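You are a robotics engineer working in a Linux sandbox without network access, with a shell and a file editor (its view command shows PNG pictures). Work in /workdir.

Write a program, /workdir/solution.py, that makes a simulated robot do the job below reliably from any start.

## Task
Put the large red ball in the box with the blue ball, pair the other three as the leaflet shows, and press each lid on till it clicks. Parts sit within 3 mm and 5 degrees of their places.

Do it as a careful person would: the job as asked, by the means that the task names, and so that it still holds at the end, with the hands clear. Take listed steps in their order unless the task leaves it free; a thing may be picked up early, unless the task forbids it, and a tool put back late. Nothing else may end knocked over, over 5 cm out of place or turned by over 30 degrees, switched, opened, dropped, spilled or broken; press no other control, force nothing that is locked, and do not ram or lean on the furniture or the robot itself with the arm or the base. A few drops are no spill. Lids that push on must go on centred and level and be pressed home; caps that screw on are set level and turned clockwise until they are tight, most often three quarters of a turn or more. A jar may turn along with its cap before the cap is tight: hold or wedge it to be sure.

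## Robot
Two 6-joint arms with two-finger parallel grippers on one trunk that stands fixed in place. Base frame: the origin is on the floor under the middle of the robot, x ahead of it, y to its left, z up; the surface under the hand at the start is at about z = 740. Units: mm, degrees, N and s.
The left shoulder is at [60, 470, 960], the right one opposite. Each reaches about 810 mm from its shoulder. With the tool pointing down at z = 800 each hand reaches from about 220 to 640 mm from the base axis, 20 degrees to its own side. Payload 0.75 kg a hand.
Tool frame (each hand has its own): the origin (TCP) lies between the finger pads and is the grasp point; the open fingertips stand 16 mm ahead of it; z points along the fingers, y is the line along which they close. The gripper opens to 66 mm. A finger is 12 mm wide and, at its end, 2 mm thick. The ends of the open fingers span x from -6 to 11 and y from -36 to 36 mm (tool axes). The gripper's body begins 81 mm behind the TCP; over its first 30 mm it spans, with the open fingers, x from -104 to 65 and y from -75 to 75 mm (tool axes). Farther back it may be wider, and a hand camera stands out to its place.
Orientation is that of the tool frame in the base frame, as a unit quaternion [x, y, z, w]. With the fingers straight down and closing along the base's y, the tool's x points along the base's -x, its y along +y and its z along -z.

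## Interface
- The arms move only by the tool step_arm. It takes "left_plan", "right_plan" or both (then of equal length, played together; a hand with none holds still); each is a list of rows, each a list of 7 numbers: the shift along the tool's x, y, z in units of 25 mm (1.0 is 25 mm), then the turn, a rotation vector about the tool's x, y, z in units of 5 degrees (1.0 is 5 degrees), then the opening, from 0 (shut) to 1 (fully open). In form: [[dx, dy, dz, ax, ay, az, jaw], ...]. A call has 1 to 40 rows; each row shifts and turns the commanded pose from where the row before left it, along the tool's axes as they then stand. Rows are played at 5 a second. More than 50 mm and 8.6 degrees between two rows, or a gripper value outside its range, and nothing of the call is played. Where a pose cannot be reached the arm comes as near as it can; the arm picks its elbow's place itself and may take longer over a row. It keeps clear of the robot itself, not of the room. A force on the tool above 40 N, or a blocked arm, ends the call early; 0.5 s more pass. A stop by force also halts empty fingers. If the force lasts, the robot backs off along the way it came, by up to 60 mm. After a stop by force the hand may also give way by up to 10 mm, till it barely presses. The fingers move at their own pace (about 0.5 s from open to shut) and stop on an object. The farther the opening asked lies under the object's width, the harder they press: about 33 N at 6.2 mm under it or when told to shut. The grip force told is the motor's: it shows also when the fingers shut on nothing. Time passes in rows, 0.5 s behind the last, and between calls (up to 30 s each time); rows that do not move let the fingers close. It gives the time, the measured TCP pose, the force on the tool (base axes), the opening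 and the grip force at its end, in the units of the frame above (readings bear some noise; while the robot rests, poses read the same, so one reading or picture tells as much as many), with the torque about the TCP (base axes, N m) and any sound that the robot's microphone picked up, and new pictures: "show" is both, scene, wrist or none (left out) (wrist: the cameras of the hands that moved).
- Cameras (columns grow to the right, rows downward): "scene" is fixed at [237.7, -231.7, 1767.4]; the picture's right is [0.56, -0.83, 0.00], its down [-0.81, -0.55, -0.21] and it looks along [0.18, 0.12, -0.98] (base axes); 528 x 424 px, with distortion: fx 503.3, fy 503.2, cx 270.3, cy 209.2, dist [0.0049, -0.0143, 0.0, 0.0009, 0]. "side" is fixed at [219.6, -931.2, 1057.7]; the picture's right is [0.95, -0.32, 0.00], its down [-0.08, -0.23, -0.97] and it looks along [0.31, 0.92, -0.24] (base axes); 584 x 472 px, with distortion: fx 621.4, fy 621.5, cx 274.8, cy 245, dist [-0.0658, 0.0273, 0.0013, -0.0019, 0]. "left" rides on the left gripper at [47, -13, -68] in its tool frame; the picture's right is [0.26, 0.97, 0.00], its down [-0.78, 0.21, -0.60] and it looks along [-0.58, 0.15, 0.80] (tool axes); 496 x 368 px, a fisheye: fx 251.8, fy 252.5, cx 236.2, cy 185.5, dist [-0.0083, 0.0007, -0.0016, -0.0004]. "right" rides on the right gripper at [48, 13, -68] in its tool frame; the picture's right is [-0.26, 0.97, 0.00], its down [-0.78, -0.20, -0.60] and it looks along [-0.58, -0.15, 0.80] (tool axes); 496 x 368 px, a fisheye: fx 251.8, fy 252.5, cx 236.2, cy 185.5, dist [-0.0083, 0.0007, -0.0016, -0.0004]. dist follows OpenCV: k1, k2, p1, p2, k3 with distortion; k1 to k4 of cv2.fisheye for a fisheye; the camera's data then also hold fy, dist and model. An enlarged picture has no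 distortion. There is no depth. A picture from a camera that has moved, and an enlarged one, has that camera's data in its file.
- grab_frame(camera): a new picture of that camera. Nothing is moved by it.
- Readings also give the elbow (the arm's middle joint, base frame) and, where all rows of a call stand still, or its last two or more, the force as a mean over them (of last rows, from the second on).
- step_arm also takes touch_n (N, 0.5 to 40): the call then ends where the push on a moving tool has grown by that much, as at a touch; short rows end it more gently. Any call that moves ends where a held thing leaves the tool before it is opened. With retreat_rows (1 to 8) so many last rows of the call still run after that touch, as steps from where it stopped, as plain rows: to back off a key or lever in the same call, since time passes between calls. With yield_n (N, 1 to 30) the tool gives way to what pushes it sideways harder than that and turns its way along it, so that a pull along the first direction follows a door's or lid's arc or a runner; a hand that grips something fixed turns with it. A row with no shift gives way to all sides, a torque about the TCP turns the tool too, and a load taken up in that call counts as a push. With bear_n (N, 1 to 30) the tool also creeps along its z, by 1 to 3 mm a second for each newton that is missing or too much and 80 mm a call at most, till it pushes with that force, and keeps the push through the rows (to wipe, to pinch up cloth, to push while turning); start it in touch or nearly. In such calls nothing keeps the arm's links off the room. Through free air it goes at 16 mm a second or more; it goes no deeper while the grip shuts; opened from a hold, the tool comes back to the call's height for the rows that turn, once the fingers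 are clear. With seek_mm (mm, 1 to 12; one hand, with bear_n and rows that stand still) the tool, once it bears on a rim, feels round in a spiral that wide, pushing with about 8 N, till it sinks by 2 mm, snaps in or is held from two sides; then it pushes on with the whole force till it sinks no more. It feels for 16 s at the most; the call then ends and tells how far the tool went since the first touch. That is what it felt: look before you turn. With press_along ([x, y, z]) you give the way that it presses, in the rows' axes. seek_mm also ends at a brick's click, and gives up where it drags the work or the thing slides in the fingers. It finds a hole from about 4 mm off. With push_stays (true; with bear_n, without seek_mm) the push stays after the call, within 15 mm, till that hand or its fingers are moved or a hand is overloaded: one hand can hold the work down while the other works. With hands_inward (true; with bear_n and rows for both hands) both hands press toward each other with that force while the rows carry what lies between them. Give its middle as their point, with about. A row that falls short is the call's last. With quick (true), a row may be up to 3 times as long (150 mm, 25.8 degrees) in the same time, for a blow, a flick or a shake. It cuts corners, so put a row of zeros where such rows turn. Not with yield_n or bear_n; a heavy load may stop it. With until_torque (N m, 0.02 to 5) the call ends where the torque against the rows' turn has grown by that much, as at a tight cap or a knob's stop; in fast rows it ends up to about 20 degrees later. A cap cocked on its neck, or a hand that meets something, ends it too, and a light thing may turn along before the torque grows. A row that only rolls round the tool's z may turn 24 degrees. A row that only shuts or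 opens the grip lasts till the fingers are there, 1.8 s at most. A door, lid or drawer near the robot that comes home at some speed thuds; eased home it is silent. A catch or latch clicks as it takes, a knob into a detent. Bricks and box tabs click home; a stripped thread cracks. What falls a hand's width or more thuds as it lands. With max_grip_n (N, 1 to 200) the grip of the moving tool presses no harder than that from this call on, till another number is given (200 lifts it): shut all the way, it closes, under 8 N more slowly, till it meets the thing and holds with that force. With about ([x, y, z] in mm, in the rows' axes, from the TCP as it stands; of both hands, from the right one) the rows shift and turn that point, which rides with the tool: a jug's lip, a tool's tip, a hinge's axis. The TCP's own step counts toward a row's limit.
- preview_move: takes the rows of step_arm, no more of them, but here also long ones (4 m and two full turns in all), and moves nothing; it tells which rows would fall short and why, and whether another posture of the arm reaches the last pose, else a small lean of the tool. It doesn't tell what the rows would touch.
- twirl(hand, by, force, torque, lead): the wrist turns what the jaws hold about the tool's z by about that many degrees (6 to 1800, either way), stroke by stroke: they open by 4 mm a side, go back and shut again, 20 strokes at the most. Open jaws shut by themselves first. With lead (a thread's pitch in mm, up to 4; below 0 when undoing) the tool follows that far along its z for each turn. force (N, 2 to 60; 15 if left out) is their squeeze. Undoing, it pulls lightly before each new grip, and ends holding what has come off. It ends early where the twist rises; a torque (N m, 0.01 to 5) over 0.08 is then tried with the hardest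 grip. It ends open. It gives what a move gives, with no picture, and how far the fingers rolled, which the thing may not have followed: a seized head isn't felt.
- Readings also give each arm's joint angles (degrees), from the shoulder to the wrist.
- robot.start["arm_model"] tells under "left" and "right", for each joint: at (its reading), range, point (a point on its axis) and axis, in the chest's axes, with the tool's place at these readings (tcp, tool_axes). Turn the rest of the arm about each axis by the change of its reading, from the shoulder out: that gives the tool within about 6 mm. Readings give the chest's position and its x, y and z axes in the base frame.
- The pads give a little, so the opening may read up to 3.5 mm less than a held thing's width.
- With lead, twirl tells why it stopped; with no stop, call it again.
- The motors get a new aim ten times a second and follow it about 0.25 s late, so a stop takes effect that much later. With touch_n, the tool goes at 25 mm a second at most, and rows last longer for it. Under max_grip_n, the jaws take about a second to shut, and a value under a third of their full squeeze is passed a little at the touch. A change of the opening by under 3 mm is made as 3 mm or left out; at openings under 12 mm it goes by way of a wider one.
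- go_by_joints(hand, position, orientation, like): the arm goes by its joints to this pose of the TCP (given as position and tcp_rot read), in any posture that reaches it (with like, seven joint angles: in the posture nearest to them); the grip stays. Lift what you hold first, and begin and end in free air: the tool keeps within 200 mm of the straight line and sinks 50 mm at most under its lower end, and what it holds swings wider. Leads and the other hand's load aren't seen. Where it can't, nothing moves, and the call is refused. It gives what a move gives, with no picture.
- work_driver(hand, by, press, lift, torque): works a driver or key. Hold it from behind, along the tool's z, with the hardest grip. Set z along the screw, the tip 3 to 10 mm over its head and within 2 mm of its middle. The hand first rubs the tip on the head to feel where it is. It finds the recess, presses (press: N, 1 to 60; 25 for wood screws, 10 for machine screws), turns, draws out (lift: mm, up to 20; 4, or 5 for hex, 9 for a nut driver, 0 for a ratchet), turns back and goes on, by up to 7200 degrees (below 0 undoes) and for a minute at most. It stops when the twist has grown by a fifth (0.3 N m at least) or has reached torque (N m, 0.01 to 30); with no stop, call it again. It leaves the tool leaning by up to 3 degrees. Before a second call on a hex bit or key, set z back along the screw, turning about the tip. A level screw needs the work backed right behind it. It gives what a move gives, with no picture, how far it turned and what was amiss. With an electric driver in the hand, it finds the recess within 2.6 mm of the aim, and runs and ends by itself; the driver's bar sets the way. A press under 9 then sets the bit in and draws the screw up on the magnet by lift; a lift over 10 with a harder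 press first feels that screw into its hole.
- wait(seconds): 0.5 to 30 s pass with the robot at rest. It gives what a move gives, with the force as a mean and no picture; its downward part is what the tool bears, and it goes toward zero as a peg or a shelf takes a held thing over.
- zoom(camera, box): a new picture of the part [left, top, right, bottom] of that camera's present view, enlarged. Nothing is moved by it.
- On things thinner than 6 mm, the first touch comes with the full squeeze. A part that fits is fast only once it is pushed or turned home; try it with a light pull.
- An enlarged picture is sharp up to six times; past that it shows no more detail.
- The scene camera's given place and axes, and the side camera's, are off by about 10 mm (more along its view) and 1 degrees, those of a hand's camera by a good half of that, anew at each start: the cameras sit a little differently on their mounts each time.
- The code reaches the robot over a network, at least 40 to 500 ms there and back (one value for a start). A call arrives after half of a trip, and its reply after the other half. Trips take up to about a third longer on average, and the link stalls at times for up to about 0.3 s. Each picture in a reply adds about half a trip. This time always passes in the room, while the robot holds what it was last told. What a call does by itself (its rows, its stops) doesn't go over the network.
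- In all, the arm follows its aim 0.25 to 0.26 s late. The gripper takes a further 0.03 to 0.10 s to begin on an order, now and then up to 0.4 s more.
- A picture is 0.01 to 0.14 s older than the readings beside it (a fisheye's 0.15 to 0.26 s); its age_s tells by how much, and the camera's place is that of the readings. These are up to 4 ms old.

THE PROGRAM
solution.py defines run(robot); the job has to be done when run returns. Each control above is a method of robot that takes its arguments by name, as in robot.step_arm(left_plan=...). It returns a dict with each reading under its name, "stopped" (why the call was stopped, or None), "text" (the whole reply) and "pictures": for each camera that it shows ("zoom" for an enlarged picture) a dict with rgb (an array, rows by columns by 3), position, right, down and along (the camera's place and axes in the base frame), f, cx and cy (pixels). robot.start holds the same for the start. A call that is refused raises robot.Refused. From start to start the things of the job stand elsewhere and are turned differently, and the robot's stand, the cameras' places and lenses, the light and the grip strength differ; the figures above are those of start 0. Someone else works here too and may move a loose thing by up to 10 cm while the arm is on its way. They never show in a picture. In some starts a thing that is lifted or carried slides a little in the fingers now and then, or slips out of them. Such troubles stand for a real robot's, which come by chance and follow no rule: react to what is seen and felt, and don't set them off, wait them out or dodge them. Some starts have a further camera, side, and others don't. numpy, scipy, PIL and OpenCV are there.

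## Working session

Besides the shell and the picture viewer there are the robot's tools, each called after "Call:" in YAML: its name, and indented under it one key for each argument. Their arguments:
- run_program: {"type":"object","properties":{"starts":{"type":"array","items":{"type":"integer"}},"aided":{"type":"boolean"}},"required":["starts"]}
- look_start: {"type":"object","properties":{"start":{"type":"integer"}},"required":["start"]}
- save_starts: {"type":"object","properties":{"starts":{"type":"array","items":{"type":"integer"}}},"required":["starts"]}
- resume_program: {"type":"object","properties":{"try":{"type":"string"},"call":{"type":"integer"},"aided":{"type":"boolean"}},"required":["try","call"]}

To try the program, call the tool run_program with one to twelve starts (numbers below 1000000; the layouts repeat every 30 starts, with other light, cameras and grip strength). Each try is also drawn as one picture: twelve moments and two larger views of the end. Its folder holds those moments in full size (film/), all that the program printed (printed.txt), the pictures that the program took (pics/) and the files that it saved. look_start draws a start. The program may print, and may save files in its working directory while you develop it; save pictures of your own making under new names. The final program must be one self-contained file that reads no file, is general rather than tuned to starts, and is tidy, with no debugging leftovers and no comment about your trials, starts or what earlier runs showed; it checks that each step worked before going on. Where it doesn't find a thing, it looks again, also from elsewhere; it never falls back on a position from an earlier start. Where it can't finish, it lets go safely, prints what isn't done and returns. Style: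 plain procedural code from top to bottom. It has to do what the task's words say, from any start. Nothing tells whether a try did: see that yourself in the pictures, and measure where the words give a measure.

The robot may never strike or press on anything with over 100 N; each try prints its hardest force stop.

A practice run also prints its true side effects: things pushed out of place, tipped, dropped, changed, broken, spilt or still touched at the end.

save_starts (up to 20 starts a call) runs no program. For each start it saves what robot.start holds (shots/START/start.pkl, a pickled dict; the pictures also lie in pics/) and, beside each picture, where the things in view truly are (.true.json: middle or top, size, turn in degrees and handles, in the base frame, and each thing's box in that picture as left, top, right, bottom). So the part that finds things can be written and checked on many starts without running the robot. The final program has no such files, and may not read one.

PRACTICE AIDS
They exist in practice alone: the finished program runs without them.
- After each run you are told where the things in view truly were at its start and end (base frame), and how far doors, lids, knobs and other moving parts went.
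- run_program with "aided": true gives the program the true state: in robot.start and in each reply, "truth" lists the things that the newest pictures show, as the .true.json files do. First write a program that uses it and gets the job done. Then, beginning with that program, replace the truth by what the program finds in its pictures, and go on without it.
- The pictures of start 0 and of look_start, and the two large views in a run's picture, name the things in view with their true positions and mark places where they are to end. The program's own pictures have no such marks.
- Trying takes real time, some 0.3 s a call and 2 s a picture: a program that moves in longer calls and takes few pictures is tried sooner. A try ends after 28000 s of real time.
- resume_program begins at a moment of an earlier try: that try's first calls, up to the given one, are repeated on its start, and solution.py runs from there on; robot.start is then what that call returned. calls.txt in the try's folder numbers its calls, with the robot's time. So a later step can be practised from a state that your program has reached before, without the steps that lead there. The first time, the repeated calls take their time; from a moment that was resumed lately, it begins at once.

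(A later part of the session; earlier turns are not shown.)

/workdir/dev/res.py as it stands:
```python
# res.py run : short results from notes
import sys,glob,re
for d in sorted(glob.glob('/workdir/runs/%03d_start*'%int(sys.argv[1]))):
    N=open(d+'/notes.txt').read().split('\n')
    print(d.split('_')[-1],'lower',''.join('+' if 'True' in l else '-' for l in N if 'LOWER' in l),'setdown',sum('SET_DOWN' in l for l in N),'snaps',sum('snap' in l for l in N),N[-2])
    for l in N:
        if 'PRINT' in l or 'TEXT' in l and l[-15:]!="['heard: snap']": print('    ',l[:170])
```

Call:
run_program:
  starts: [15,1,2,4,6,7,8,9,10,11]
  aided: true

```text
start 15: the program ran to its end; ended at 791 s after 332 calls; force stops 0; side effects: none; picture: runs/028_start15/film.png
truly, at the start (base frame, mm): sample box middle [535.0, 30.0, 759.0], turned -90.0 degrees; large ball middle [551.0, 30.0, 763.0], turned -90.0 degrees; sample box middle [535.0, -50.0, 759.0], turned -90.0 degrees; large ball middle [552.0, -50.0, 763.0], turned -90.0 degrees; sample box middle [535.0, -130.0, 759.0], turned -90.0 degrees; large ball middle [552.0, -130.0, 763.0], turned -90.0 degrees; sample box middle [535.0, -210.0, 759.0], turned -90.0 degrees; large ball middle [552.0, -210.0, 763.0], turned -90.0 degrees; large ball middle [308.0, -59.0, 751.0], turned 26.0 degrees; large ball middle [478.0, 229.0, 751.0], turned 56.0 degrees; large ball middle [641.0, 48.0, 751.0], turned 153.0 degrees; large ball middle [652.0, -96.0, 751.0], turned -40.0 degrees; box lid middle [397.0, -118.0, 749.0], turned -76.0 degrees; box lid middle [361.0, -219.0, 749.0], turned 165.0 degrees; box lid middle [453.0, -303.0, 749.0], turned -119.0 degrees; box lid middle [573.0, -335.0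, 749.0], turned -131.0 degrees
truly, at the end (base frame, mm): sample box middle [535.0, 30.0, 759.0], turned -90.0 degrees; large ball middle [552.0, 24.0, 763.0], turned -90.0 degrees; sample box middle [535.0, -50.0, 759.0], turned -90.0 degrees; large ball middle [551.0, -50.0, 763.0], turned -90.0 degrees; sample box middle [535.0, -130.0, 759.0], turned -90.0 degrees; large ball middle [551.0, -130.0, 763.0], turned -90.0 degrees; sample box middle [535.0, -210.0, 759.0], turned -90.0 degrees; large ball middle [551.0, -210.0, 763.0], turned -90.0 degrees; large ball middle [516.0, 33.0, 763.0], turned -95.0 degrees; large ball middle [518.0, -50.0, 763.0], turned -149.0 degrees; large ball middle [518.0, -130.0, 763.0], turned 8.0 degrees; large ball middle [518.0, -210.0, 763.0], turned 62.0 degrees; box lid middle [535.0, -130.0, 772.0], turned 90.0 degrees; box lid middle [535.0, -50.0, 772.0], turned -90.0 degrees; box lid middle [535.0, -210.0, 772.0], turned -90.0 degrees; box lid middle [573.0, -335.0, 749.0], turned -131.0 degrees
Not done: the white ball is not in its place beside the orange one.
Not done: no lid has clicked on the box with the orange ball.

start 1: the program ran to its end; ended at 773 s after 327 calls; force stops 0; side effects: none; picture: runs/028_start1/film.png
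truly, at the start (base frame, mm): sample box middle [485.0, 130.0, 759.0], turned -90.0 degrees; large ball middle [502.0, 130.0, 763.0], turned -90.0 degrees; sample box middle [485.0, 50.0, 759.0], turned -90.0 degrees; large ball middle [502.0, 50.0, 763.0], turned -90.0 degrees; sample box middle [485.0, -30.0, 759.0], turned -90.0 degrees; large ball middle [502.0, -30.0, 763.0], turned -90.0 degrees; sample box middle [485.0, -110.0, 759.0], turned -90.0 degrees; large ball middle [502.0, -110.0, 763.0], turned -90.0 degrees; large ball middle [439.0, 345.0, 751.0], turned -19.0 degrees; large ball middle [496.0, 290.0, 751.0], turned -35.0 degrees; large ball middle [330.0, 308.0, 751.0], turned 21.0 degrees; large ball middle [317.0, 10.0, 751.0], turned -18.0 degrees; box lid middle [287.0, -23.0, 749.0], turned -169.0 degrees; box lid middle [371.0, -47.0, 749.0], turned -91.0 degrees; box lid middle [308.0, -135.0, 749.0], turned -35.0 degrees; box lid middle [506.0, -260.0, 749.0], turned -127.0 degrees
truly, at the end (base frame, mm): sample box middle [485.0, 130.0, 759.0], turned -90.0 degrees; large ball middle [501.0, 130.0, 763.0], turned -90.0 degrees; sample box middle [485.0, 50.0, 759.0], turned -90.0 degrees; large ball middle [502.0, 50.0, 763.0], turned -90.0 degrees; sample box middle [485.0, -30.0, 759.0], turned -90.0 degrees; large ball middle [502.0, -30.0, 763.0], turned -90.0 degrees; sample box middle [485.0, -110.0, 759.0], turned -90.0 degrees; large ball middle [502.0, -110.0, 763.0], turned -90.0 degrees; large ball middle [468.0, 130.0, 763.0], turned -171.0 degrees; large ball middle [468.0, 50.0, 763.0], turned 112.0 degrees; large ball middle [468.0, -30.0, 763.0], turned 173.0 degrees; large ball middle [470.0, -109.0, 763.0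], turned 64.0 degrees; box lid middle [485.0, 130.0, 772.0], turned -90.0 degrees; box lid middle [485.0, 50.0, 772.0], turned -90.0 degrees; box lid middle [485.0, -30.0, 772.0], turned 90.0 degrees; box lid middle [485.0, -110.0, 772.0], turned -90.0 degrees

start 2: the program ran to its end; ended at 924 s after 339 calls; force stops 0; side effects: none; picture: runs/028_start2/film.png
truly, at the start (base frame, mm): sample box middle [485.0, 230.0, 759.0], turned -90.0 degrees; large ball middle [502.0, 230.0, 763.0], turned -90.0 degrees; sample box middle [485.0, 150.0, 759.0], turned -90.0 degrees; large ball middle [502.0, 150.0, 763.0], turned -90.0 degrees; sample box middle [485.0, 70.0, 759.0], turned -90.0 degrees; large ball middle [502.0, 70.0, 763.0], turned -90.0 degrees; sample box middle [485.0, -10.0, 759.0], turned -90.0 degrees; large ball middle [502.0, -10.0, 763.0], turned -90.0 degrees; large ball middle [601.0, 136.0, 751.0], turned 173.0 degrees; large ball middle [456.0, 318.0, 751.0], turned 45.0 degrees; large ball middle [310.0, 66.0, 751.0], turned -170.0 degrees; large ball middle [297.0, -34.0, 751.0], turned -11.0 degrees; box lid middle [508.0, -143.0, 749.0], turned -99.0 degrees; box lid middle [371.0, 15.0, 749.0], turned -9.0 degrees; box lid middle [322.0, -145.0, 749.0], turned -24.0 degrees; box lid middle [421.0, -109.0, 749.0], turned 176.0 degrees
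truly, at the end (base frame, mm): sample box middle [485.0, 230.0, 759.0], turned -90.0 degrees; large ball middle [501.0, 231.0, 763.0], turned -90.0 degrees; sample box middle [485.0, 150.0, 759.0], turned -90.0 degrees; large ball middle [501.0, 150.0, 763.0], turned -90.0 degrees; sample box middle [485.0, 70.0, 759.0], turned -90.0 degrees; large ball middle [501.0, 70.0, 763.0], turned -90.0 degrees; sample box middle [485.0, -10.0, 759.0], turned -90.0 degrees; large ball middle [501.0, -10.0, 763.0], turned -90.0 degrees; large ball middle [468.0, 230.0, 763.0], turned -161.0 degrees; large ball middle [468.0, 150.0, 763.0], turned -101.0 degrees; large ball middle [467.0, 70.0, 763.0], turned 42.0 degrees; large ball middle [468.0, -10.0, 763.0], turned 138.0 degrees; box lid middle [485.0, -10.0, 772.0], turned -90.0 degrees; box lid middle [485.0, 230.0, 772.0], turned 90.0 degrees; box lid middle [485.0, 70.0, 772.0], turned 90.0 degrees; box lid middle [485.0, 150.0, 772.0], turned -90.0 degrees
Trying again: a lid is not where it was

start 4: the program ran to its end; ended at 864 s after 351 calls; force stops 0; side effects: none; picture: runs/028_start4/film.png
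truly, at the start (base frame, mm): sample box middle [535.0, 80.0, 759.0], turned -90.0 degrees; large ball middle [552.0, 80.0, 763.0], turned -90.0 degrees; sample box middle [535.0, 0.0, 759.0], turned -90.0 degrees; large ball middle [552.0, 0.0, 763.0], turned -90.0 degrees; sample box middle [535.0, -80.0, 759.0], turned -90.0 degrees; large ball middle [552.0, -80.0, 763.0], turned -90.0 degrees; sample box middle [535.0, -160.0, 759.0], turned -90.0 degrees; large ball middle [552.0, -160.0, 763.0], turned -90.0 degrees; large ball middle [424.0, 24.0, 757.0], turned -26.0 degrees; large ball middle [452.0, 251.0, 751.0], turned -119.0 degrees; large ball middle [393.0, 143.0, 757.0], turned -180.0 degrees; large ball middle [527.0, 191.0, 751.0], turned -171.0 degrees; box lid middle [411.0, -83.0, 749.0], turned -85.0 degrees; box lid middle [434.0, -236.0, 749.0], turned 130.0 degrees; box lid middle [334.0, -313.0, 749.0], turned 97.0 degrees; box lid middle [594.0, -322.0, 749.0], turned -112.0 degrees
truly, at the end (base frame, mm): sample box middle [535.0, 80.0, 759.0], turned -90.0 degrees; large ball middle [551.0, 80.0, 763.0], turned -90.0 degrees; sample box middle [535.0, 0.0, 759.0], turned -90.0 degrees; large ball middle [551.0, -1.0, 763.0], turned -90.0 degrees; sample box middle [535.0, -80.0, 759.0], turned -90.0 degrees; large ball middle [551.0, -80.0, 763.0], turned -90.0 degrees; sample box middle [535.0, -160.0, 759.0], turned -90.0 degrees; large ball middle [551.0, -160.0, 763.0], turned -90.0 degrees; large ball middle [518.0, 80.0, 763.0], turned 18.0 degrees; large ball middle [518.0, -1.0, 763.0], turned 34.0 degrees; large ball middle [518.0, -80.0, 763.0], turned 75.0 degrees; large ball middle [518.0, -160.0, 763.0], turned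 -20.0 degrees; box lid middle [535.0, 80.0, 773.0], turned 90.0 degrees; box lid middle [535.0, -160.0, 772.0], turned -90.0 degrees; box lid middle [535.0, -80.0, 772.0], turned -90.0 degrees; box lid middle [535.0, 0.0, 772.0], turned -90.0 degrees

start 6: the program ran to its end; ended at 860 s after 340 calls; force stops 0; side effects: none; picture: runs/028_start6/film.png
truly, at the start (base frame, mm): sample box middle [485.0, 80.0, 759.0], turned -90.0 degrees; large ball middle [501.0, 80.0, 763.0], turned -90.0 degrees; sample box middle [485.0, 0.0, 759.0], turned -90.0 degrees; large ball middle [502.0, 0.0, 763.0], turned -90.0 degrees; sample box middle [485.0, -80.0, 759.0], turned -90.0 degrees; large ball middle [502.0, -80.0, 763.0], turned -90.0 degrees; sample box middle [485.0, -160.0, 759.0], turned -90.0 degrees; large ball middle [502.0, -160.0, 763.0], turned -90.0 degrees; large ball middle [381.0, 99.0, 751.0], turned 151.0 degrees; large ball middle [359.0, 267.0, 751.0], turned 122.0 degrees; large ball middle [276.0, -104.0, 751.0], turned 132.0 degrees; large ball middle [556.0, -176.0, 751.0], turned 163.0 degrees; box lid middle [356.0, -91.0, 749.0], turned -71.0 degrees; box lid middle [340.0, -211.0, 749.0], turned -61.0 degrees; box lid middle [305.0, -313.0, 749.0], turned -65.0 degrees; box lid middle [546.0, -287.0, 749.0], turned 174.0 degrees
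truly, at the end (base frame, mm): sample box middle [485.0, 80.0, 759.0], turned -90.0 degrees; large ball middle [501.0, 80.0, 763.0], turned -90.0 degrees; sample box middle [485.0, 0.0, 759.0], turned -90.0 degrees; large ball middle [501.0, 0.0, 763.0], turned -90.0 degrees; sample box middle [486.0, -80.0, 759.0], turned -90.0 degrees; large ball middle [502.0, -80.0, 763.0], turned -90.0 degrees; sample box middle [485.0, -160.0, 759.0], turned -90.0 degrees; large ball middle [501.0, -160.0, 763.0], turned -90.0 degrees; large ball middle [468.0, 80.0, 763.0], turned -72.0 degrees; large ball middle [467.0, -1.0, 763.0], turned -92.0 degrees; large ball middle [469.0, -80.0, 763.0], turned -83.0 degrees; large ball middle [468.0, -160.0, 763.0], turned 131.0 degrees; box lid middle [484.0, 0.0, 773.0], turned 90.0 degrees; box lid middle [486.0, -80.0, 772.0], turned 90.0 degrees; box lid middle [485.0, -160.0, 772.0], turned 90.0 degrees; box lid middle [485.0, 80.0, 772.0], turned -90.0 degrees
Trying again: a lid is not where it was

start 7: the program ran to its end; ended at 1002 s after 366 calls; force stops 0; side effects: none; picture: runs/028_start7/film.png
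truly, at the start (base frame, mm): sample box middle [535.0, 130.0, 759.0], turned -90.0 degrees; large ball middle [552.0, 130.0, 763.0], turned -90.0 degrees; sample box middle [535.0, 50.0, 759.0], turned -90.0 degrees; large ball middle [552.0, 50.0, 763.0], turned -90.0 degrees; sample box middle [535.0, -30.0, 759.0], turned -90.0 degrees; large ball middle [552.0, -30.0, 763.0], turned -90.0 degrees; sample box middle [535.0, -110.0, 759.0], turned -90.0 degrees; large ball middle [552.0, -110.0, 763.0], turned -90.0 degrees; large ball middle [608.0, -59.0, 751.0], turned -149.0 degrees; large ball middle [323.0, 24.0, 751.0], turned 6.0 degrees; large ball middle [377.0, 15.0, 757.0], turned -68.0 degrees; large ball middle [298.0, 129.0, 751.0], turned 116.0 degrees; box lid middle [352.0, -42.0, 749.0], turned -90.0 degrees; box lid middle [409.0, -135.0, 749.0], turned -93.0 degrees; box lid middle [460.0, -232.0, 749.0], turned -15.0 degrees; box lid middle [548.0, -234.0, 749.0], turned 22.0 degrees
truly, at the end (base frame, mm): sample box middle [535.0, 130.0, 759.0], turned -90.0 degrees; large ball middle [552.0, 130.0, 763.0], turned -90.0 degrees; sample box middle [535.0, 50.0, 759.0], turned -90.0 degrees; large ball middle [551.0, 50.0, 763.0], turned -90.0 degrees; sample box middle [535.0, -30.0, 759.0], turned -90.0 degrees; large ball middle [551.0, -31.0, 763.0], turned -90.0 degrees; sample box middle [534.0, -111.0, 759.0], turned -90.0 degrees; large ball middle [551.0, -111.0, 763.0], turned -90.0 degrees; large ball middle [518.0, 130.0, 763.0], turned -23.0 degrees; large ball middle [519.0, 50.0, 763.0], turned 157.0 degrees; large ball middle [517.0, -31.0, 763.0], turned -67.0 degrees; large ball middle [519.0, -110.0, 763.0],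 turned -143.0 degrees; box lid middle [535.0, 130.0, 772.0], turned -90.0 degrees; box lid middle [535.0, -111.0, 772.0], turned 90.0 degrees; box lid middle [535.0, -31.0, 773.0], turned 90.0 degrees; box lid middle [535.0, 50.0, 772.0], turned -90.0 degrees
Trying again: a lid is not where it was

start 8: the program ran to its end; ended at 788 s after 310 calls; force stops 0; side effects: none; picture: runs/028_start8/film.png
truly, at the start (base frame, mm): sample box middle [435.0, 130.0, 759.0], turned -90.0 degrees; large ball middle [452.0, 130.0, 763.0], turned -90.0 degrees; sample box middle [435.0, 50.0, 759.0], turned -90.0 degrees; large ball middle [452.0, 50.0, 763.0], turned -90.0 degrees; sample box middle [435.0, -30.0, 759.0], turned -90.0 degrees; large ball middle [452.0, -30.0, 763.0], turned -90.0 degrees; sample box middle [435.0, -110.0, 759.0], turned -90.0 degrees; large ball middle [452.0, -110.0, 763.0], turned -90.0 degrees; large ball middle [396.0, 300.0, 751.0], turned 162.0 degrees; large ball middle [289.0, -70.0, 751.0], turned 141.0 degrees; large ball middle [331.0, 140.0, 757.0], turned 15.0 degrees; large ball middle [311.0, 189.0, 757.0], turned -44.0 degrees; box lid middle [500.0, 255.0, 749.0], turned 101.0 degrees; box lid middle [315.0, -169.0, 749.0], turned -93.0 degrees; box lid middle [300.0, -8.0, 749.0], turned 87.0 degrees; box lid middle [338.0, -245.0, 749.0], turned 98.0 degrees
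truly, at the end (base frame, mm): sample box middle [435.0, 130.0, 759.0], turned -90.0 degrees; large ball middle [451.0, 130.0, 763.0], turned -90.0 degrees; sample box middle [435.0, 50.0, 759.0], turned -90.0 degrees; large ball middle [451.0, 50.0, 763.0], turned -90.0 degrees; sample box middle [435.0, -30.0, 759.0], turned -90.0 degrees; large ball middle [452.0, -30.0, 763.0], turned -90.0 degrees; sample box middle [435.0, -110.0, 759.0], turned -90.0 degrees; large ball middle [451.0, -109.0, 763.0], turned -90.0 degrees; large ball middle [418.0, 130.0, 763.0], turned 8.0 degrees; large ball middle [419.0, 50.0, 763.0], turned -12.0 degrees; large ball middle [418.0, -30.0, 763.0], turned 167.0 degrees; large ball middle [416.0, -108.0, 763.0], turned 94.0 degrees; box lid middle [435.0, 50.0, 773.0], turned -90.0 degrees; box lid middle [436.0, -110.0, 773.0], turned -90.0 degrees; box lid middle [435.0, 130.0, 772.0], turned 90.0 degrees; box lid middle [435.0, -30.0, 772.0], turned -90.0 degrees

start 9: the program ran to its end; ended at 940 s after 354 calls; force stops 0; side effects: none; picture: runs/028_start9/film.png
truly, at the start (base frame, mm): sample box middle [485.0, 130.0, 759.0], turned -90.0 degrees; large ball middle [502.0, 130.0, 763.0], turned -90.0 degrees; sample box middle [485.0, 50.0, 759.0], turned -90.0 degrees; large ball middle [502.0, 50.0, 763.0], turned -90.0 degrees; sample box middle [485.0, -30.0, 759.0], turned -90.0 degrees; large ball middle [502.0, -30.0, 763.0], turned -90.0 degrees; sample box middle [485.0, -110.0, 759.0], turned -90.0 degrees; large ball middle [502.0, -110.0, 763.0], turned -90.0 degrees; large ball middle [379.0, -260.0, 751.0], turned -81.0 degrees; large ball middle [350.0, 274.0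, 751.0], turned 87.0 degrees; large ball middle [500.0, 223.0, 751.0], turned 98.0 degrees; large ball middle [569.0, 177.0, 751.0], turned 94.0 degrees; box lid middle [316.0, -8.0, 749.0], turned -85.0 degrees; box lid middle [360.0, -165.0, 749.0], turned 92.0 degrees; box lid middle [288.0, -250.0, 749.0], turned -9.0 degrees; box lid middle [572.0, -244.0, 749.0], turned -65.0 degrees
truly, at the end (base frame, mm): sample box middle [485.0, 130.0, 759.0], turned -90.0 degrees; large ball middle [501.0, 130.0, 763.0], turned -90.0 degrees; sample box middle [485.0, 50.0, 759.0], turned -90.0 degrees; large ball middle [501.0, 50.0, 763.0], turned -90.0 degrees; sample box middle [485.0, -30.0, 759.0], turned -90.0 degrees; large ball middle [501.0, -30.0, 763.0], turned -89.0 degrees; sample box middle [485.0, -110.0, 759.0], turned -90.0 degrees; large ball middle [501.0, -110.0, 763.0], turned -90.0 degrees; large ball middle [467.0, 131.0, 763.0], turned 130.0 degrees; large ball middle [468.0, 50.0, 763.0], turned -63.0 degrees; large ball middle [469.0, -29.0, 763.0], turned -112.0 degrees; large ball middle [467.0, -110.0, 763.0], turned -132.0 degrees; box lid middle [485.0, 50.0, 772.0], turned 90.0 degrees; box lid middle [485.0, -30.0, 773.0], turned -90.0 degrees; box lid middle [485.0, -110.0, 772.0], turned 90.0 degrees; box lid middle [485.0, 130.0, 772.0], turned -90.0 degrees
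Trying again: a lid is not where it was

start 10: the program ran to its end; ended at 917 s after 351 calls; force stops 0; side effects: none; picture: runs/028_start10/film.png
truly, at the start (base frame, mm): sample box middle [485.0, 130.0, 759.0], turned -90.0 degrees; large ball middle [502.0, 130.0, 763.0], turned -90.0 degrees; sample box middle [485.0, 50.0, 759.0], turned -90.0 degrees; large ball middle [502.0, 50.0, 763.0], turned -90.0 degrees; sample box middle [485.0, -30.0, 759.0], turned -90.0 degrees; large ball middle [502.0, -30.0, 763.0], turned -90.0 degrees; sample box middle [485.0, -110.0, 759.0], turned -90.0 degrees; large ball middle [502.0, -110.0, 763.0], turned -90.0 degrees; large ball middle [557.0, 251.0, 751.0], turned 137.0 degrees; large ball middle [395.0, -41.0, 751.0], turned -48.0 degrees; large ball middle [591.0, 163.0, 751.0], turned -113.0 degrees; large ball middle [300.0, 340.0, 751.0], turned 2.0 degrees; box lid middle [608.0, -233.0, 749.0], turned -137.0 degrees; box lid middle [307.0, -15.0, 749.0], turned 71.0 degrees; box lid middle [583.0, -110.0, 749.0], turned 164.0 degrees; box lid middle [310.0, -257.0, 749.0], turned 69.0 degrees
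truly, at the end (base frame, mm): sample box middle [485.0, 130.0, 759.0], turned -90.0 degrees; large ball middle [501.0, 130.0, 763.0], turned -90.0 degrees; sample box middle [485.0, 50.0, 759.0], turned -90.0 degrees; large ball middle [502.0, 50.0, 763.0], turned -90.0 degrees; sample box middle [485.0, -30.0, 759.0], turned -90.0 degrees; large ball middle [502.0, -31.0, 763.0], turned -90.0 degrees; sample box middle [485.0, -110.0, 759.0], turned -90.0 degrees; large ball middle [502.0, -110.0, 763.0], turned -90.0 degrees; large ball middle [468.0, 130.0, 763.0], turned -18.0 degrees; large ball middle [469.0, 50.0, 763.0], turned 157.0 degrees; large ball middle [469.0, -36.0, 763.0], turned 62.0 degrees; large ball middle [469.0, -110.0, 763.0], turned -176.0 degrees; box lid middle [485.0, -30.0, 772.0], turned -90.0 degrees; box lid middle [485.0, 130.0, 772.0], turned 90.0 degrees; box lid middle [485.0, 50.0, 772.0], turned -90.0 degrees; box lid middle [485.0, -110.0, 772.0], turned -90.0 degrees
Trying again: a lid is not where it was

start 11: the program ran to its end; ended at 896 s after 373 calls; force stops 2, the hardest at 44 N; side effects: none; picture: runs/028_start11/film.png
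truly, at the start (base frame, mm): sample box middle [435.0, 80.0, 759.0], turned -90.0 degrees; large ball middle [452.0, 80.0, 763.0], turned -90.0 degrees; sample box middle [435.0, 0.0, 759.0], turned -90.0 degrees; large ball middle [452.0, 0.0, 763.0], turned -90.0 degrees; sample box middle [435.0, -80.0, 759.0], turned -90.0 degrees; large ball middle [452.0, -80.0, 763.0], turned -90.0 degrees; sample box middle [435.0, -160.0, 759.0], turned -90.0 degrees; large ball middle [452.0, -160.0, 763.0], turned -90.0 degrees; large ball middle [526.0, -6.0, 751.0], turned 113.0 degrees; large ball middle [272.0, 277.0, 751.0], turned -134.0 degrees; large ball middle [485.0, 158.0, 751.0], turned 59.0 degrees; large ball middle [436.0, 141.0, 757.0], turned -34.0 degrees; box lid middle [295.0, -63.0, 749.0], turned -105.0 degrees; box lid middle [293.0, -173.0, 749.0], turned -72.0 degrees; box lid middle [301.0, -280.0, 749.0], turned -18.0 degrees; box lid middle [463.0, -288.0, 749.0], turned -2.0 degrees
truly, at the end (base frame, mm): sample box middle [435.0, 80.0, 759.0], turned -90.0 degrees; large ball middle [450.0, 80.0, 763.0], turned -90.0 degrees; sample box middle [435.0, 0.0, 759.0], turned -90.0 degrees; large ball middle [451.0, -1.0, 763.0], turned -90.0 degrees; sample box middle [435.0, -80.0, 759.0], turned -90.0 degrees; large ball middle [451.0, -80.0, 763.0], turned -90.0 degrees; sample box middle [435.0, -160.0, 759.0], turned -90.0 degrees; large ball middle [452.0, -160.0, 763.0], turned -90.0 degrees; large ball middle [417.0, 80.0, 763.0], turned 113.0 degrees; large ball middle [419.0, -6.0, 763.0], turned 6.0 degrees; large ball middle [419.0, -80.0, 763.0], turned -148.0 degrees; large ball middle [436.0, 141.0, 757.0], turned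 -34.0 degrees; box lid middle [434.0, 81.0, 773.0], turned -90.0 degrees; box lid middle [435.0, 0.0, 773.0], turned 90.0 degrees; box lid middle [301.0, -280.0, 749.0], turned -18.0 degrees; box lid middle [434.0, -81.0, 773.0], turned 90.0 degrees
Trying again: the pink ball is not where it was
Trying again: the pink ball is not where it was
Trying again: left arm: stopped in row 10 (left hand): the force on the tool passed its limit at 44 N (the rea
Trying again: left arm: stopped in row 11 (left hand): the force on the tool passed its limit at 40 N (the rea
Trying again: the pink ball is not where it was
Trying again: the pink ball is not where it was
Trying again: the pink ball is not where it was
Not done: the pink ball is not in its place beside the black one.
Not done: no lid has clicked on the box with the black ball.
```

```bash
cd /workdir; python3 dev/res.py 28
```

```text
start1 lower -++++ setdown 0 snaps 4 [327] cpu 27.86
start10 lower -++++ setdown 1 snaps 4 [351] cpu 35.01
     [312] PRINT Trying again: a lid is not where it was
start11 lower ++-+ setdown 0 snaps 3 [373] cpu 54.03
     [131] PRINT Trying again: the pink ball is not where it was
     [154] PRINT Trying again: the pink ball is not where it was
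     [171] TEXT ['stopped in row 10 (left hand): the force on the tool passed its limit at 44 N (the readings are from after the stop); the commanded pose is now the measured 
     [171] PRINT Trying again: left arm: stopped in row 10 (left hand): the force on the tool passed its limit at 44 N (the readings are from after the stop); the commanded po
     [191] TEXT ['stopped in row 11 (left hand): the force on the tool passed its limit at 40 N (the readings are from after the stop); the commanded pose is now the measured 
     [191] PRINT Trying again: left arm: stopped in row 11 (left hand): the force on the tool passed its limit at 40 N (the readings are from after the stop); the commanded po
     [207] PRINT Trying again: the pink ball is not where it was
     [219] PRINT Trying again: the pink ball is not where it was
     [231] PRINT Trying again: the pink ball is not where it was
     [373] PRINT Not done: the pink ball is not in its place beside the black one.
     [373] PRINT Not done: no lid has clicked on the box with the black ball.
start15 lower --+++ setdown 1 snaps 3 [332] cpu 33.07
     [332] PRINT Not done: the white ball is not in its place beside the orange one.
     [332] PRINT Not done: no lid has clicked on the box with the orange ball.
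start2 lower ++++ setdown 0 snaps 4 [339] cpu 34.58
     [166] PRINT Trying again: a lid is not where it was
start4 lower ++++ setdown 2 snaps 4 [351] cpu 36.23
start6 lower +++-+ setdown 1 snaps 4 [340] cpu 37.37
     [152] PRINT Trying again: a lid is not where it was
start7 lower ++++ setdown 2 snaps 4 [366] cpu 34.14
     [218] PRINT Trying again: a lid is not where it was
start8 lower +++-+ setdown 0 snaps 4 [310] cpu 28.03
start9 lower ++++ setdown 2 snaps 4 [354] cpu 39.29
     [169] PRINT Trying again: a lid is not where it was
```

```bash
cd /workdir && wc -l src/* dev/* && cat src/p1* src/p2*
```

```text
   219 src/p1_geometry.py
   204 src/p2_edges.py
   250 src/p3_finding.py
   347 src/p4_arms.py
   184 src/p5_planning.py
   410 src/p6_job.py
    12 dev/a1.py
    22 dev/a2.py
    27 dev/a3.py
    30 dev/a4.py
    12 dev/a5.py
    15 dev/a6.py
    16 dev/bias.py
     1 dev/build.sh
    12 dev/cache.py
    17 dev/e0.py
    20 dev/e1.py
    66 dev/e2.py
    29 dev/e3.py
    18 dev/e4.py
    66 dev/exp_base.py
    50 dev/f1.py
     6 dev/g1.py
    27 dev/g2.py
    25 dev/geo.py
    63 dev/hook.py
    16 dev/j1.py
    11 dev/j2.py
    13 dev/j3.py
    18 dev/j4.py
    18 dev/lib.py
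    11 dev/mkres.py
    13 dev/mont.py
    11 dev/moves.py
    26 dev/plan1.py
    24 dev/plan2.py
     7 dev/res.py
    28 dev/s1.py
    33 dev/s2.py
    12 dev/s3.py
    13 dev/scn.py
    20 dev/show.py
    12 dev/showb.py
    10 dev/sub.py
    15 dev/tr.py
     6 dev/trk.py
    15 dev/truth.py
  2480 total
"""Pairs the loose balls with those in the sample boxes and presses the four lids on."""
import cv2
import numpy as np
from scipy.optimize import linear_sum_assignment
from scipy.spatial.transform import Rotation

# The leaflet's steps in their order: (loose ball, the boxed ball that it joins).
PAIRS = (("red", "blue"), ("yellow", "green"), ("white", "orange"), ("pink", "black"))
HANDS = ("left", "right")
SIDE = {"left": 1, "right": -1}

# Sizes in mm. Heights on the rack are counted from the table.
TABLE = 740.0
BALL = 11.0
BOX_Y = (120.0, 40.0, -40.0, -120.0)
SEAT_X, SEAT_Z = 17.0, 23.0
SHOULDER_Z, RIM_Z = 22.0, 30.0
LID = np.array([37.0, 24.0, 9.4])
PLATE_X, PLATE = -12.7, np.array([62.2, 165.0, 8.0])
BOARD = np.array([40.0, 102.0, 6.0])
LEAFLET_HALF, LEAFLET_SLOPE = 205.0, 62.0
UP = np.array([0.0, 0.0, 1.0])

# The arms: widest opening, the frame between the fingertips, and figures for the six joints in degrees.
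OPEN = 66.0
TIPS = np.array([[1, 0, 0, 3.3], [0, 1, 0, 0], [0, 0, 1, 16], [0, 0, 0, 1]])
KINK = np.array([0, 11.25, -11.25, 0, 0, 0])
GIVE = np.array([0.3, 0.22, 0.3, 0.7, 0.7, 0.7])
SAG = np.array([0, -0.14, -0.2, -0.7, -0.7, 0])
DRAG = np.array([0.22, 0.15, 0.15, 0.15, 0.15, 0.4])
DRAG_PER_LOAD = np.array([0, 0.08, 0.09, 0.1, 0.1, 0])
SCATTER = np.array([0.07, 0.13, 0.2, 0.12, 0.2, 0.16])
LEAST_STEP = np.array([0.025, 0.03, 0.06, 0.1, 0.1, 0.2])
AIM_LIMITS = np.array([[-170, -80, 8, -173, 1, -174], [170, 80.8, 160, 173, 125, 174]])
PLAN_LIMITS = np.array([[-150, -50, 14, -115, 8, -169], [150, 80, 150, 115, 118, 169]])
PLAN_EASE = np.array([20, 8, 25, 30, 15, 15])

# Planning: the fingertips' height on their way, and the cost of a pose that is at a limit.
CARRY_Z = TABLE + 62
BALL_OPENING, BALL_DEPTH, LID_OPENING = 33.0, 4.5, 58.0
AT_LIMIT, DETOUR = 10.0, 2.5

# Tints under white light, each scaled to its largest channel.
TABLE_TINT = np.array([1.0, 0.915, 0.76])
TINTS = {"red": (1, 0.17, 0.15), "yellow": (1, 0.84, 0.2), "white": (1, 0.99, 0.97), "pink": (1, 0.61, 0.76),
         "blue": (0.17, 0.41, 1), "green": (0.16, 1, 0.4), "orange": (1, 0.5, 0.24), "black": (1, 1, 1)}


# ---------------------------------------------------------------- poses

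def turn(vector):
    return Rotation.from_rotvec(vector, degrees=True).as_matrix()


def turn_of(matrix):
    return Rotation.from_matrix(matrix).as_rotvec(degrees=True)


def about_y(angle):
    c, s = np.cos(np.radians(angle)), np.sin(np.radians(angle))
    return np.array([[c, 0, s], [0, 1, 0], [-s, 0, c]])


def about_z(angle):
    c, s = np.cos(np.radians(angle)), np.sin(np.radians(angle))
    return np.array([[c, -s, 0], [s, c, 0], [0, 0, 1]])


def pose(position, axes=np.eye(3)):
    frame = np.eye(4)
    frame[:3, :3], frame[:3, 3] = axes, position
    return frame


def inverse(frame):
    return pose(-frame[:3, 3] @ frame[:3, :3], frame[:3, :3].T)


def apply(frame, points):
    return np.asarray(points, float) @ frame[:3, :3].T + frame[:3, 3]


def raised(frame, height):
    return pose(height * UP) @ frame


def corners(frame, half_x, half_y):
    return apply(frame, [[x, y, 0] for x in (-half_x, half_x) for y in (-half_y, half_y)])


def nudge(step, centre):
    """The motion that turns by step[3:] about centre and shifts by step[:3]."""
    axes = turn(step[3:])
    return pose(centre - axes @ centre + step[:3], axes)


def gap(frame, other):
    """Shift and turn that lead from other to frame."""
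    return np.r_[frame[:3, 3] - other[:3, 3], turn_of(frame[:3, :3] @ other[:3, :3].T)]


def heading(frame):
    return np.degrees(np.arctan2(frame[1, 0], frame[0, 0]))


def tilt(frame):
    return np.degrees(np.arccos(np.clip(frame[2, 2], -1, 1)))


def unit(vectors):
    return vectors / (np.linalg.norm(vectors, axis=-1, keepdims=True) + 1e-12)


def first(pair):
    return pair[0]


def length(vector):
    return float(np.linalg.norm(vector))


# ---------------------------------------------------------------- cameras

def told_camera(picture):
    axes = np.array([picture["right"], picture["down"], picture["along"]]).T
    return pose(picture["position"], Rotation.from_matrix(axes).as_matrix())


def project(picture, points):
    """Pixels of points that are given in the camera's frame."""
    x, y, z = points[..., 0], points[..., 1], points[..., 2]
    if picture.get("model") == "fisheye":
        k = picture["dist"]
        radius = np.hypot(x, y) + 1e-9
        angle = np.arctan2(radius, z)
        a2 = np.minimum(angle * angle, 2.5)
        scale = angle * (1 + a2 * (k[0] + a2 * (k[1] + a2 * (k[2] + a2 * k[3])))) / radius
        x, y = x * scale, y * scale
    else:
        z = np.maximum(z, 1.0)
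        x, y = x / z, y / z
        if picture.get("dist") is not None:
            k1, k2, p1, p2, k3 = picture["dist"]
            r2 = np.minimum(x * x + y * y, 1.0)
            gain = 1 + r2 * (k1 + r2 * (k2 + r2 * k3))
            x, y = (x * gain + 2 * p1 * x * y + p2 * (r2 + 2 * x * x),
                    y * gain + 2 * p2 * x * y + p1 * (r2 + 2 * y * y))
    return np.stack([picture["cx"] + picture["f"] * x,
                     picture["cy"] + picture.get("fy", picture["f"]) * y], -1)


def rays(picture, pixels):
    """Unit directions in the camera's frame for pixels."""
    focal = np.array([picture["f"], picture.get("fy", picture["f"])])
    pixels = np.asarray(pixels, float)
    flat = (pixels - [picture["cx"], picture["cy"]]) / focal
    for _ in range(6):
        if picture.get("model") == "fisheye":
            angle = np.linalg.norm(flat, axis=-1, keepdims=True)
            ray = np.concatenate([unit(flat) * np.sin(angle), np.cos(angle)], -1)
        else:
            ray = unit(np.concatenate([flat, np.ones_like(flat[..., :1])], -1))
        flat = flat + (pixels - project(picture, 1000 * ray)) / focal
    return ray


def pixels_of(picture, points):
    return project(picture, apply(inverse(picture["camera"]), points))


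def on_level(picture, pixels, height):
    """Where the rays of these pixels meet a level plane."""
    camera = picture["camera"]
    ray = rays(picture, pixels) @ camera[:3, :3].T
    return camera[:3, 3] + ray * ((height - camera[2, 3]) / np.minimum(ray[..., 2:], -1e-3))


def sample(image, pixels):
    """Interpolated values of an image at pixels."""
    flat = np.asarray(pixels, np.float32).reshape(-1, 1, 2)
    parts = [cv2.remap(image, flat[i:i + 30000], None, cv2.INTER_LINEAR, borderMode=cv2.BORDER_REPLICATE)
             for i in range(0, len(flat), 30000)]
    return np.concatenate(parts or [np.zeros(0)]).reshape(np.shape(pixels)[:-1] + image.shape[2:])


def in_view(picture, pixels):
    """Which pixels lie in the picture and are hidden neither by a finger nor by the lens's rim."""
    rows, columns = picture["free"].shape
    u = np.clip(np.rint(pixels[..., 0]), 0, columns - 1).astype(int)
    v = np.clip(np.rint(pixels[..., 1]), 0, rows - 1).astype(int)
    return picture["free"][v, u]


def disc(radius):
    return cv2.getStructuringElement(cv2.MORPH_ELLIPSE, (2 * int(radius) + 1,) * 2)


def prepared(picture, balance=1.0):
    """Adds the layers that edges are sought in: brightness, warmth, and lack of the lids' tinge."""
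    picture = dict(picture)
    rgb = cv2.GaussianBlur(np.asarray(picture["rgb"] * balance, np.float32), (0, 0), 0.6)
    rgb /= np.percentile(rgb.mean(2), 85) + 1e-6
    free = np.zeros(rgb.shape[:2], bool)
    free[3:-3, 3:-3] = True
    if picture.get("model") == "fisheye":
        v, u = np.indices(free.shape)
        free &= np.hypot(u - picture["cx"], v - picture["cy"]) < 1.05 * picture["f"]
    picture.update(colour=rgb, layers=np.dstack([rgb.mean(2), 3 * warmth(rgb), -7 * tinge(rgb)]), free=free,
                   camera=told_camera(picture), balance=balance)
    return picture


def warmth(rgb):
    return (rgb[..., 0] - 0.5 * (rgb[..., 1] + rgb[..., 2])) / (rgb.mean(-1) + 0.1)


def tinge(rgb):
    """The green tinge of the clear lids; tan and grey things have none."""
    return rgb @ np.float32([-0.72, 1.04, -0.32]) / (np.maximum(rgb.mean(-1), 0.5) + 0.1)


# ---------------------------------------------------------------- edge models and their fit

def edge_points(start, end, higher, layer, spacing, weight=1.0):
    """Rows of: point, direction, side on which the layer is higher, layer, weight."""
    start, end = np.array(start, float), np.array(end, float)
    count = max(2, int(length(end - start) / spacing))
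    points = start + np.outer((np.arange(count) + 0.5) / count, end - start)
    return np.c_[points, np.tile(np.r_[unit(end - start), higher, layer, weight], (count, 1))]


def rectangle_points(centre, half_x, half_y, inside, layer, spacing, weight=1.0):
    corners = np.array(centre) + np.array([[-1, -1, 0], [1, -1, 0], [1, 1, 0], [-1, 1, 0]]) * [half_x, half_y, 0]
    inward = np.array([[0, 1, 0], [-1, 0, 0], [0, -1, 0], [1, 0, 0]])
    return np.vstack([edge_points(corners[i], corners[(i + 1) % 4], inside * inward[i], layer, spacing, weight)
                      for i in range(4)])


def hidden_by_block(points, eye, low, high):
    way = eye - points
    way = np.where(np.abs(way) < 1e-9, 1e-9, way)
    a, b = (np.array(low) - points) / way, (np.array(high) - points) / way
    enter, leave = np.minimum(a, b).max(1), np.maximum(a, b).min(1)
    return (enter < leave) & (leave > 0) & (enter < 1)


def hidden_by_ball(points, eye, centre, radius):
    way = unit(eye - points)
    along = ((centre - points) * way).sum(1)
    return (along > 0) & (np.linalg.norm(points + along[:, None] * way - centre, axis=1) < radius)


def rack_edges(eye, lidded=()):
    """The rack's edges that can be seen from eye, all in the rack's frame."""
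    parts = [rectangle_points((PLATE_X, 0, PLATE[2]), *PLATE[:2], -1, 1, 6, 0.5),
             rectangle_points((PLATE_X, 0, 0), *PLATE[:2], -1, 1, 6, 0.3)]
    parts[0] = parts[0][((eye - parts[0][:, :3]) * parts[0][:, 6:9]).sum(1) < 0]
    blocks = [((-74.7, -164.8, 0.1), (49.3, 164.8, 7.8))]
    for box, y in enumerate(BOX_Y):
        parts.append(rectangle_points((-58.1, y, 8.1), 13, 28, 1, 0, 3))
        rim = rectangle_points((0, y, RIM_Z), 33.2, 20.2, 1, 0, 2.5)
        outward = -((eye - rim[:, :3]) * rim[:, 6:9]).sum(1) / (eye[2] - RIM_Z)
        parts.append(rim[(outward > 0.1) | (outward < -0.6)])
        parts.append(rectangle_points((0, y, RIM_Z - 0.2), 29.8, 16.8, -1, 0, 2.5, 0.6))
        if box not in lidded:
            parts.append(rectangle_points((0, y, SHOULDER_Z), 37, 24, 1, 0, 3))
        blocks += [((-41.5, y - 28.5, 8), (41.5, y + 28.5, 15)), ((-36.8, y - 23.8, 8), (36.8, y + 23.8, 21.8)),
                   ((-33.4, y - 20.4, 8), (33.4, y + 20.4, 29.6))]
    edges = np.vstack(parts)
    for low, high in blocks:
        edges = edges[~hidden_by_block(edges[:, :3], eye, low, high)]
    for centre in [np.array([x, y, SEAT_Z]) for x in (-SEAT_X, SEAT_X) for y in BOX_Y]:
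        edges = edges[~hidden_by_ball(edges[:, :3], eye, centre, BALL + 0.7)]
    return edges


def box_edges(eye, box):
    edges = rack_edges(eye)
    return edges[(np.abs(edges[:, 1] - BOX_Y[box]) < 30) & (edges[:, 2] > 20)]


def ball_edges(eye):
    """The outline of a ball that lies at the origin."""
    toward = unit(eye)
    across = unit(np.cross(toward, np.eye(3)[np.abs(toward).argmin()]))
    angles = np.linspace(0, 2 * np.pi, 90, endpoint=False)[:, None]
    spoke = np.cos(angles) * across + np.sin(angles) * np.cross(toward, across)
    sine = min(BALL / length(eye), 0.9)
    points = BALL * (sine * toward + np.sqrt(1 - sine * sine) * spoke)
    return np.c_[points, np.cross(toward, spoke), spoke, np.full(90, 3), np.ones(90)]


def lid_edges(eye, layer):
    """The outline of a lid that lies at the origin."""
    parts = []
    for axis in range(3):
        along, one, other = np.roll(np.eye(3), axis, 0)
        for a in (one, -one):
            for b in (other, -other):
                middle, half = (a + b) * LID, along * (LID - 1)
                if ((eye - middle) @ a > 0) != ((eye - middle) @ b > 0):
                    parts.append(edge_points(middle - half, middle + half, a + b, layer, 1.0))
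    return np.vstack(parts)


def finger_section(opening, back, side):
    """Corners of a finger's cross-section, that far back from its tip, in the frame between the tips."""
    inner, outer = opening / 2 + 0.099 * back, opening / 2 + 1.93 + 0.426 * min(back, 58)
    front, rear = 4.9 + 0.202 * back + 0.8 * max(back - 54, 0), -4.9 - 0.361 * back
    return np.array([[front, side * outer, -back], [front, side * inner, -back],
                     [rear, side * inner, -back], [rear, side * outer, -back]])


def finger_edges(opening):
    parts = []
    for side in (-1, 1):
        tip, near, far = (finger_section(opening, back, side) for back in (0, 1, 36))
        parts += [edge_points(near[0], far[0], (0, side, 0), 0, 1.0), edge_points(near[2], far[2], (-1, 0, 0), 0, 1.0),
                  edge_points(tip[1] - [1, 0, 0], tip[2] + [1, 0, 0], (0, 0, 1), 0, 0.6)]
    return np.vstack(parts)


def edge_view(picture, seen, edges):
    """Pixels of edge points, and the normals there that point to the higher side."""
    at, ahead, beside = (project(picture, apply(seen, edges[:, :3] + 0.2 * offset))
                         for offset in (0, edges[:, 3:6], edges[:, 6:9]))
    normal = unit(ahead - at) @ np.array([[0, 1], [-1, 0]])
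    return at, normal * np.sign(((beside - at) * normal).sum(1, keepdims=True))


def edge_slopes(picture, at, normal, layer, reach):
    """How strongly an edge shows along each normal, in half pixels from -reach to reach.

    Layers 0 and 1 have to rise; at a lid's edge (2) the warmth rises as the tinge ends; 3 is any change of colour.
    """
    steps = np.arange(-reach - 1, reach + 1.1, 0.5)
    line = at[:, None] + steps[None, :, None] * normal[:, None]
    along = (normal @ np.array([[0, 1], [-1, 0]]))[:, None]
    taps = 1.7 * np.arange(-3, 4) if layer[0] == 2 else (-1.5, 0, 1.5)
    values = np.mean([sample(picture["colour" if layer[0] == 3 else "layers"], line + k * along) for k in taps], 0)
    if layer[0] == 3:
        light = values ** 2.2 / (2.2 * values.mean(1, keepdims=True) ** 1.2 + 0.05)
        return steps[2:-2], np.linalg.norm(light[:, 4:] - light[:, :-4], axis=2)
    rise = values[:, 4:] - values[:, :-4]
    if layer[0] == 2:
        return steps[2:-2], 1.4 * np.sqrt(np.maximum(rise[..., 1:].sum(2), 0) * np.maximum(rise[..., 2] - 0.02, 0))
    return steps[2:-2], rise[np.arange(len(at)), :, layer.astype(int)]


def refine_fit(picture, seen, guess, model, centre, spread, reaches):
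    """Pulls the pose of a model in the camera's frame onto the edges in the picture."""
    failed = dict(seen=seen, score=0.0, share=0.0, count=0, doubt=np.diag(spread ** 2))
    for reach in reaches:
        edges = model(inverse(seen)[:3, 3])
        at, normal = edge_view(picture, seen, edges)
        keep = in_view(picture, at)
        edges, at, normal = edges[keep], at[keep], normal[keep]
        if len(edges) < 20:
            return failed
        steps, slope = edge_slopes(picture, at, normal, edges[:, 9], reach + 1)
        before, middle, after = slope[:, :-2], slope[:, 1:-1], slope[:, 2:]
        strength = np.where((middle >= before) & (middle > after), np.clip(middle / 0.12 - 0.15, 0, 1), 0)
        offsets = steps[1:-1] + 0.25 * (before - after) / np.minimum(before - 2 * middle + after, -1e-6)
        offsets = np.where(strength > 0, offsets, 0)
        jacobian = np.stack([((project(picture, apply(seen @ nudge(0.05 * step, centre), edges[:, :3])) - at)
                              * normal).sum(1) / 0.05 for step in np.eye(6)], 1)
        so_far = gap(inverse(guess) @ seen @ pose(centre), pose(centre))
        step, index = np.zeros(6), np.arange(len(at))
        for width in (0.7 * reach, 0.5 * reach, 0.35 * reach):
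            miss = offsets - (jacobian @ step)[:, None]
            liking = strength / (1 + (miss / width) ** 2) ** 2
            best = liking.argmax(1)
            weight = liking[index, best] * edges[:, 10]
            normal_matrix = jacobian.T @ (jacobian * weight[:, None]) + np.diag(spread ** -2.0)
            step = np.linalg.solve(normal_matrix, jacobian.T @ (weight * offsets[index, best]) - so_far / spread ** 2)
        seen = seen @ nudge(step, centre)
    penalty = 0.3 * (((so_far + step) / spread) ** 2).sum()
    return dict(seen=seen, score=weight.sum() - penalty, share=weight.sum() / edges[:, 10].sum(), count=len(edges),
                doubt=np.linalg.inv(normal_matrix))


def likely_poses(picture, guess, model, centre, spread, wanted):
    """Poses about the guess at which the model lies on edges, found by a shrinking random search."""
    edges = model(inverse(guess)[:3, 3])
    at, normal = edge_view(picture, guess, edges)
    size = np.array(picture["free"].shape[::-1])
    near = np.flatnonzero((np.abs(at - size / 2) < size / 2 + 20).all(1))
    near = near[::max(1, len(near) // 250)]
    if len(near) < 20:
        return []
    edges, normal = edges[near], normal[near]
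    layer, index = edges[:, 9].astype(int), np.arange(len(edges))
    random = np.random.default_rng(0)
    steps = random.normal(size=(1500, 6)) * spread
    for blur, scatter in ((3.0, 0.25), (2.0, 0.1), (1.3, 0.0)):
        layers = cv2.GaussianBlur(picture["layers"], (0, 0), blur)
        points = np.einsum("nij,mj->nmi", turn(steps[:, 3:]), edges[:, :3] - centre) + centre + steps[:, None, :3]
        at = project(picture, apply(guess, points))
        slope = sum(sample(np.gradient(layers, axis=1 - axis), at)[:, index, layer] * normal[:, axis]
                    for axis in (0, 1))
        score = (np.clip(slope * blur / 0.06, -0.5, 1) * in_view(picture, at) * edges[:, 10]).sum(1)
        order = np.argsort(0.3 * ((steps / spread) ** 2).sum(1) - score)[:40]
        steps, at = steps[order], at[order]
        if scatter:
            steps = np.vstack([steps, np.repeat(steps, 15, 0) + random.normal(size=(600, 6)) * spread * scatter])
    chosen = []
    for i in range(len(steps)):
        if len(chosen) < wanted and all(np.abs(at[i] - at[j]).mean() > 1.5 for j in chosen):
            chosen.append(i)
    return [guess @ nudge(steps[i], centre) for i in chosen]


def fit_model(picture, guess, model, centre, spread, enough):
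    """Best pose of a model in the camera's frame; spread is the guess's doubt in mm and degrees about centre."""
    centre, spread = np.array(centre, float), np.array(spread, float)
    reaches = (8, 6, 4, 3, 2.5, 2.5)
    best = refine_fit(picture, guess, guess, model, centre, spread, reaches)
    if best["share"] < enough:
        for start in likely_poses(picture, guess, model, centre, spread, 4):
            fit = refine_fit(picture, start, guess, model, centre, spread, reaches[1:])
            if fit["score"] > best["score"]:
                best = fit
    return best
```

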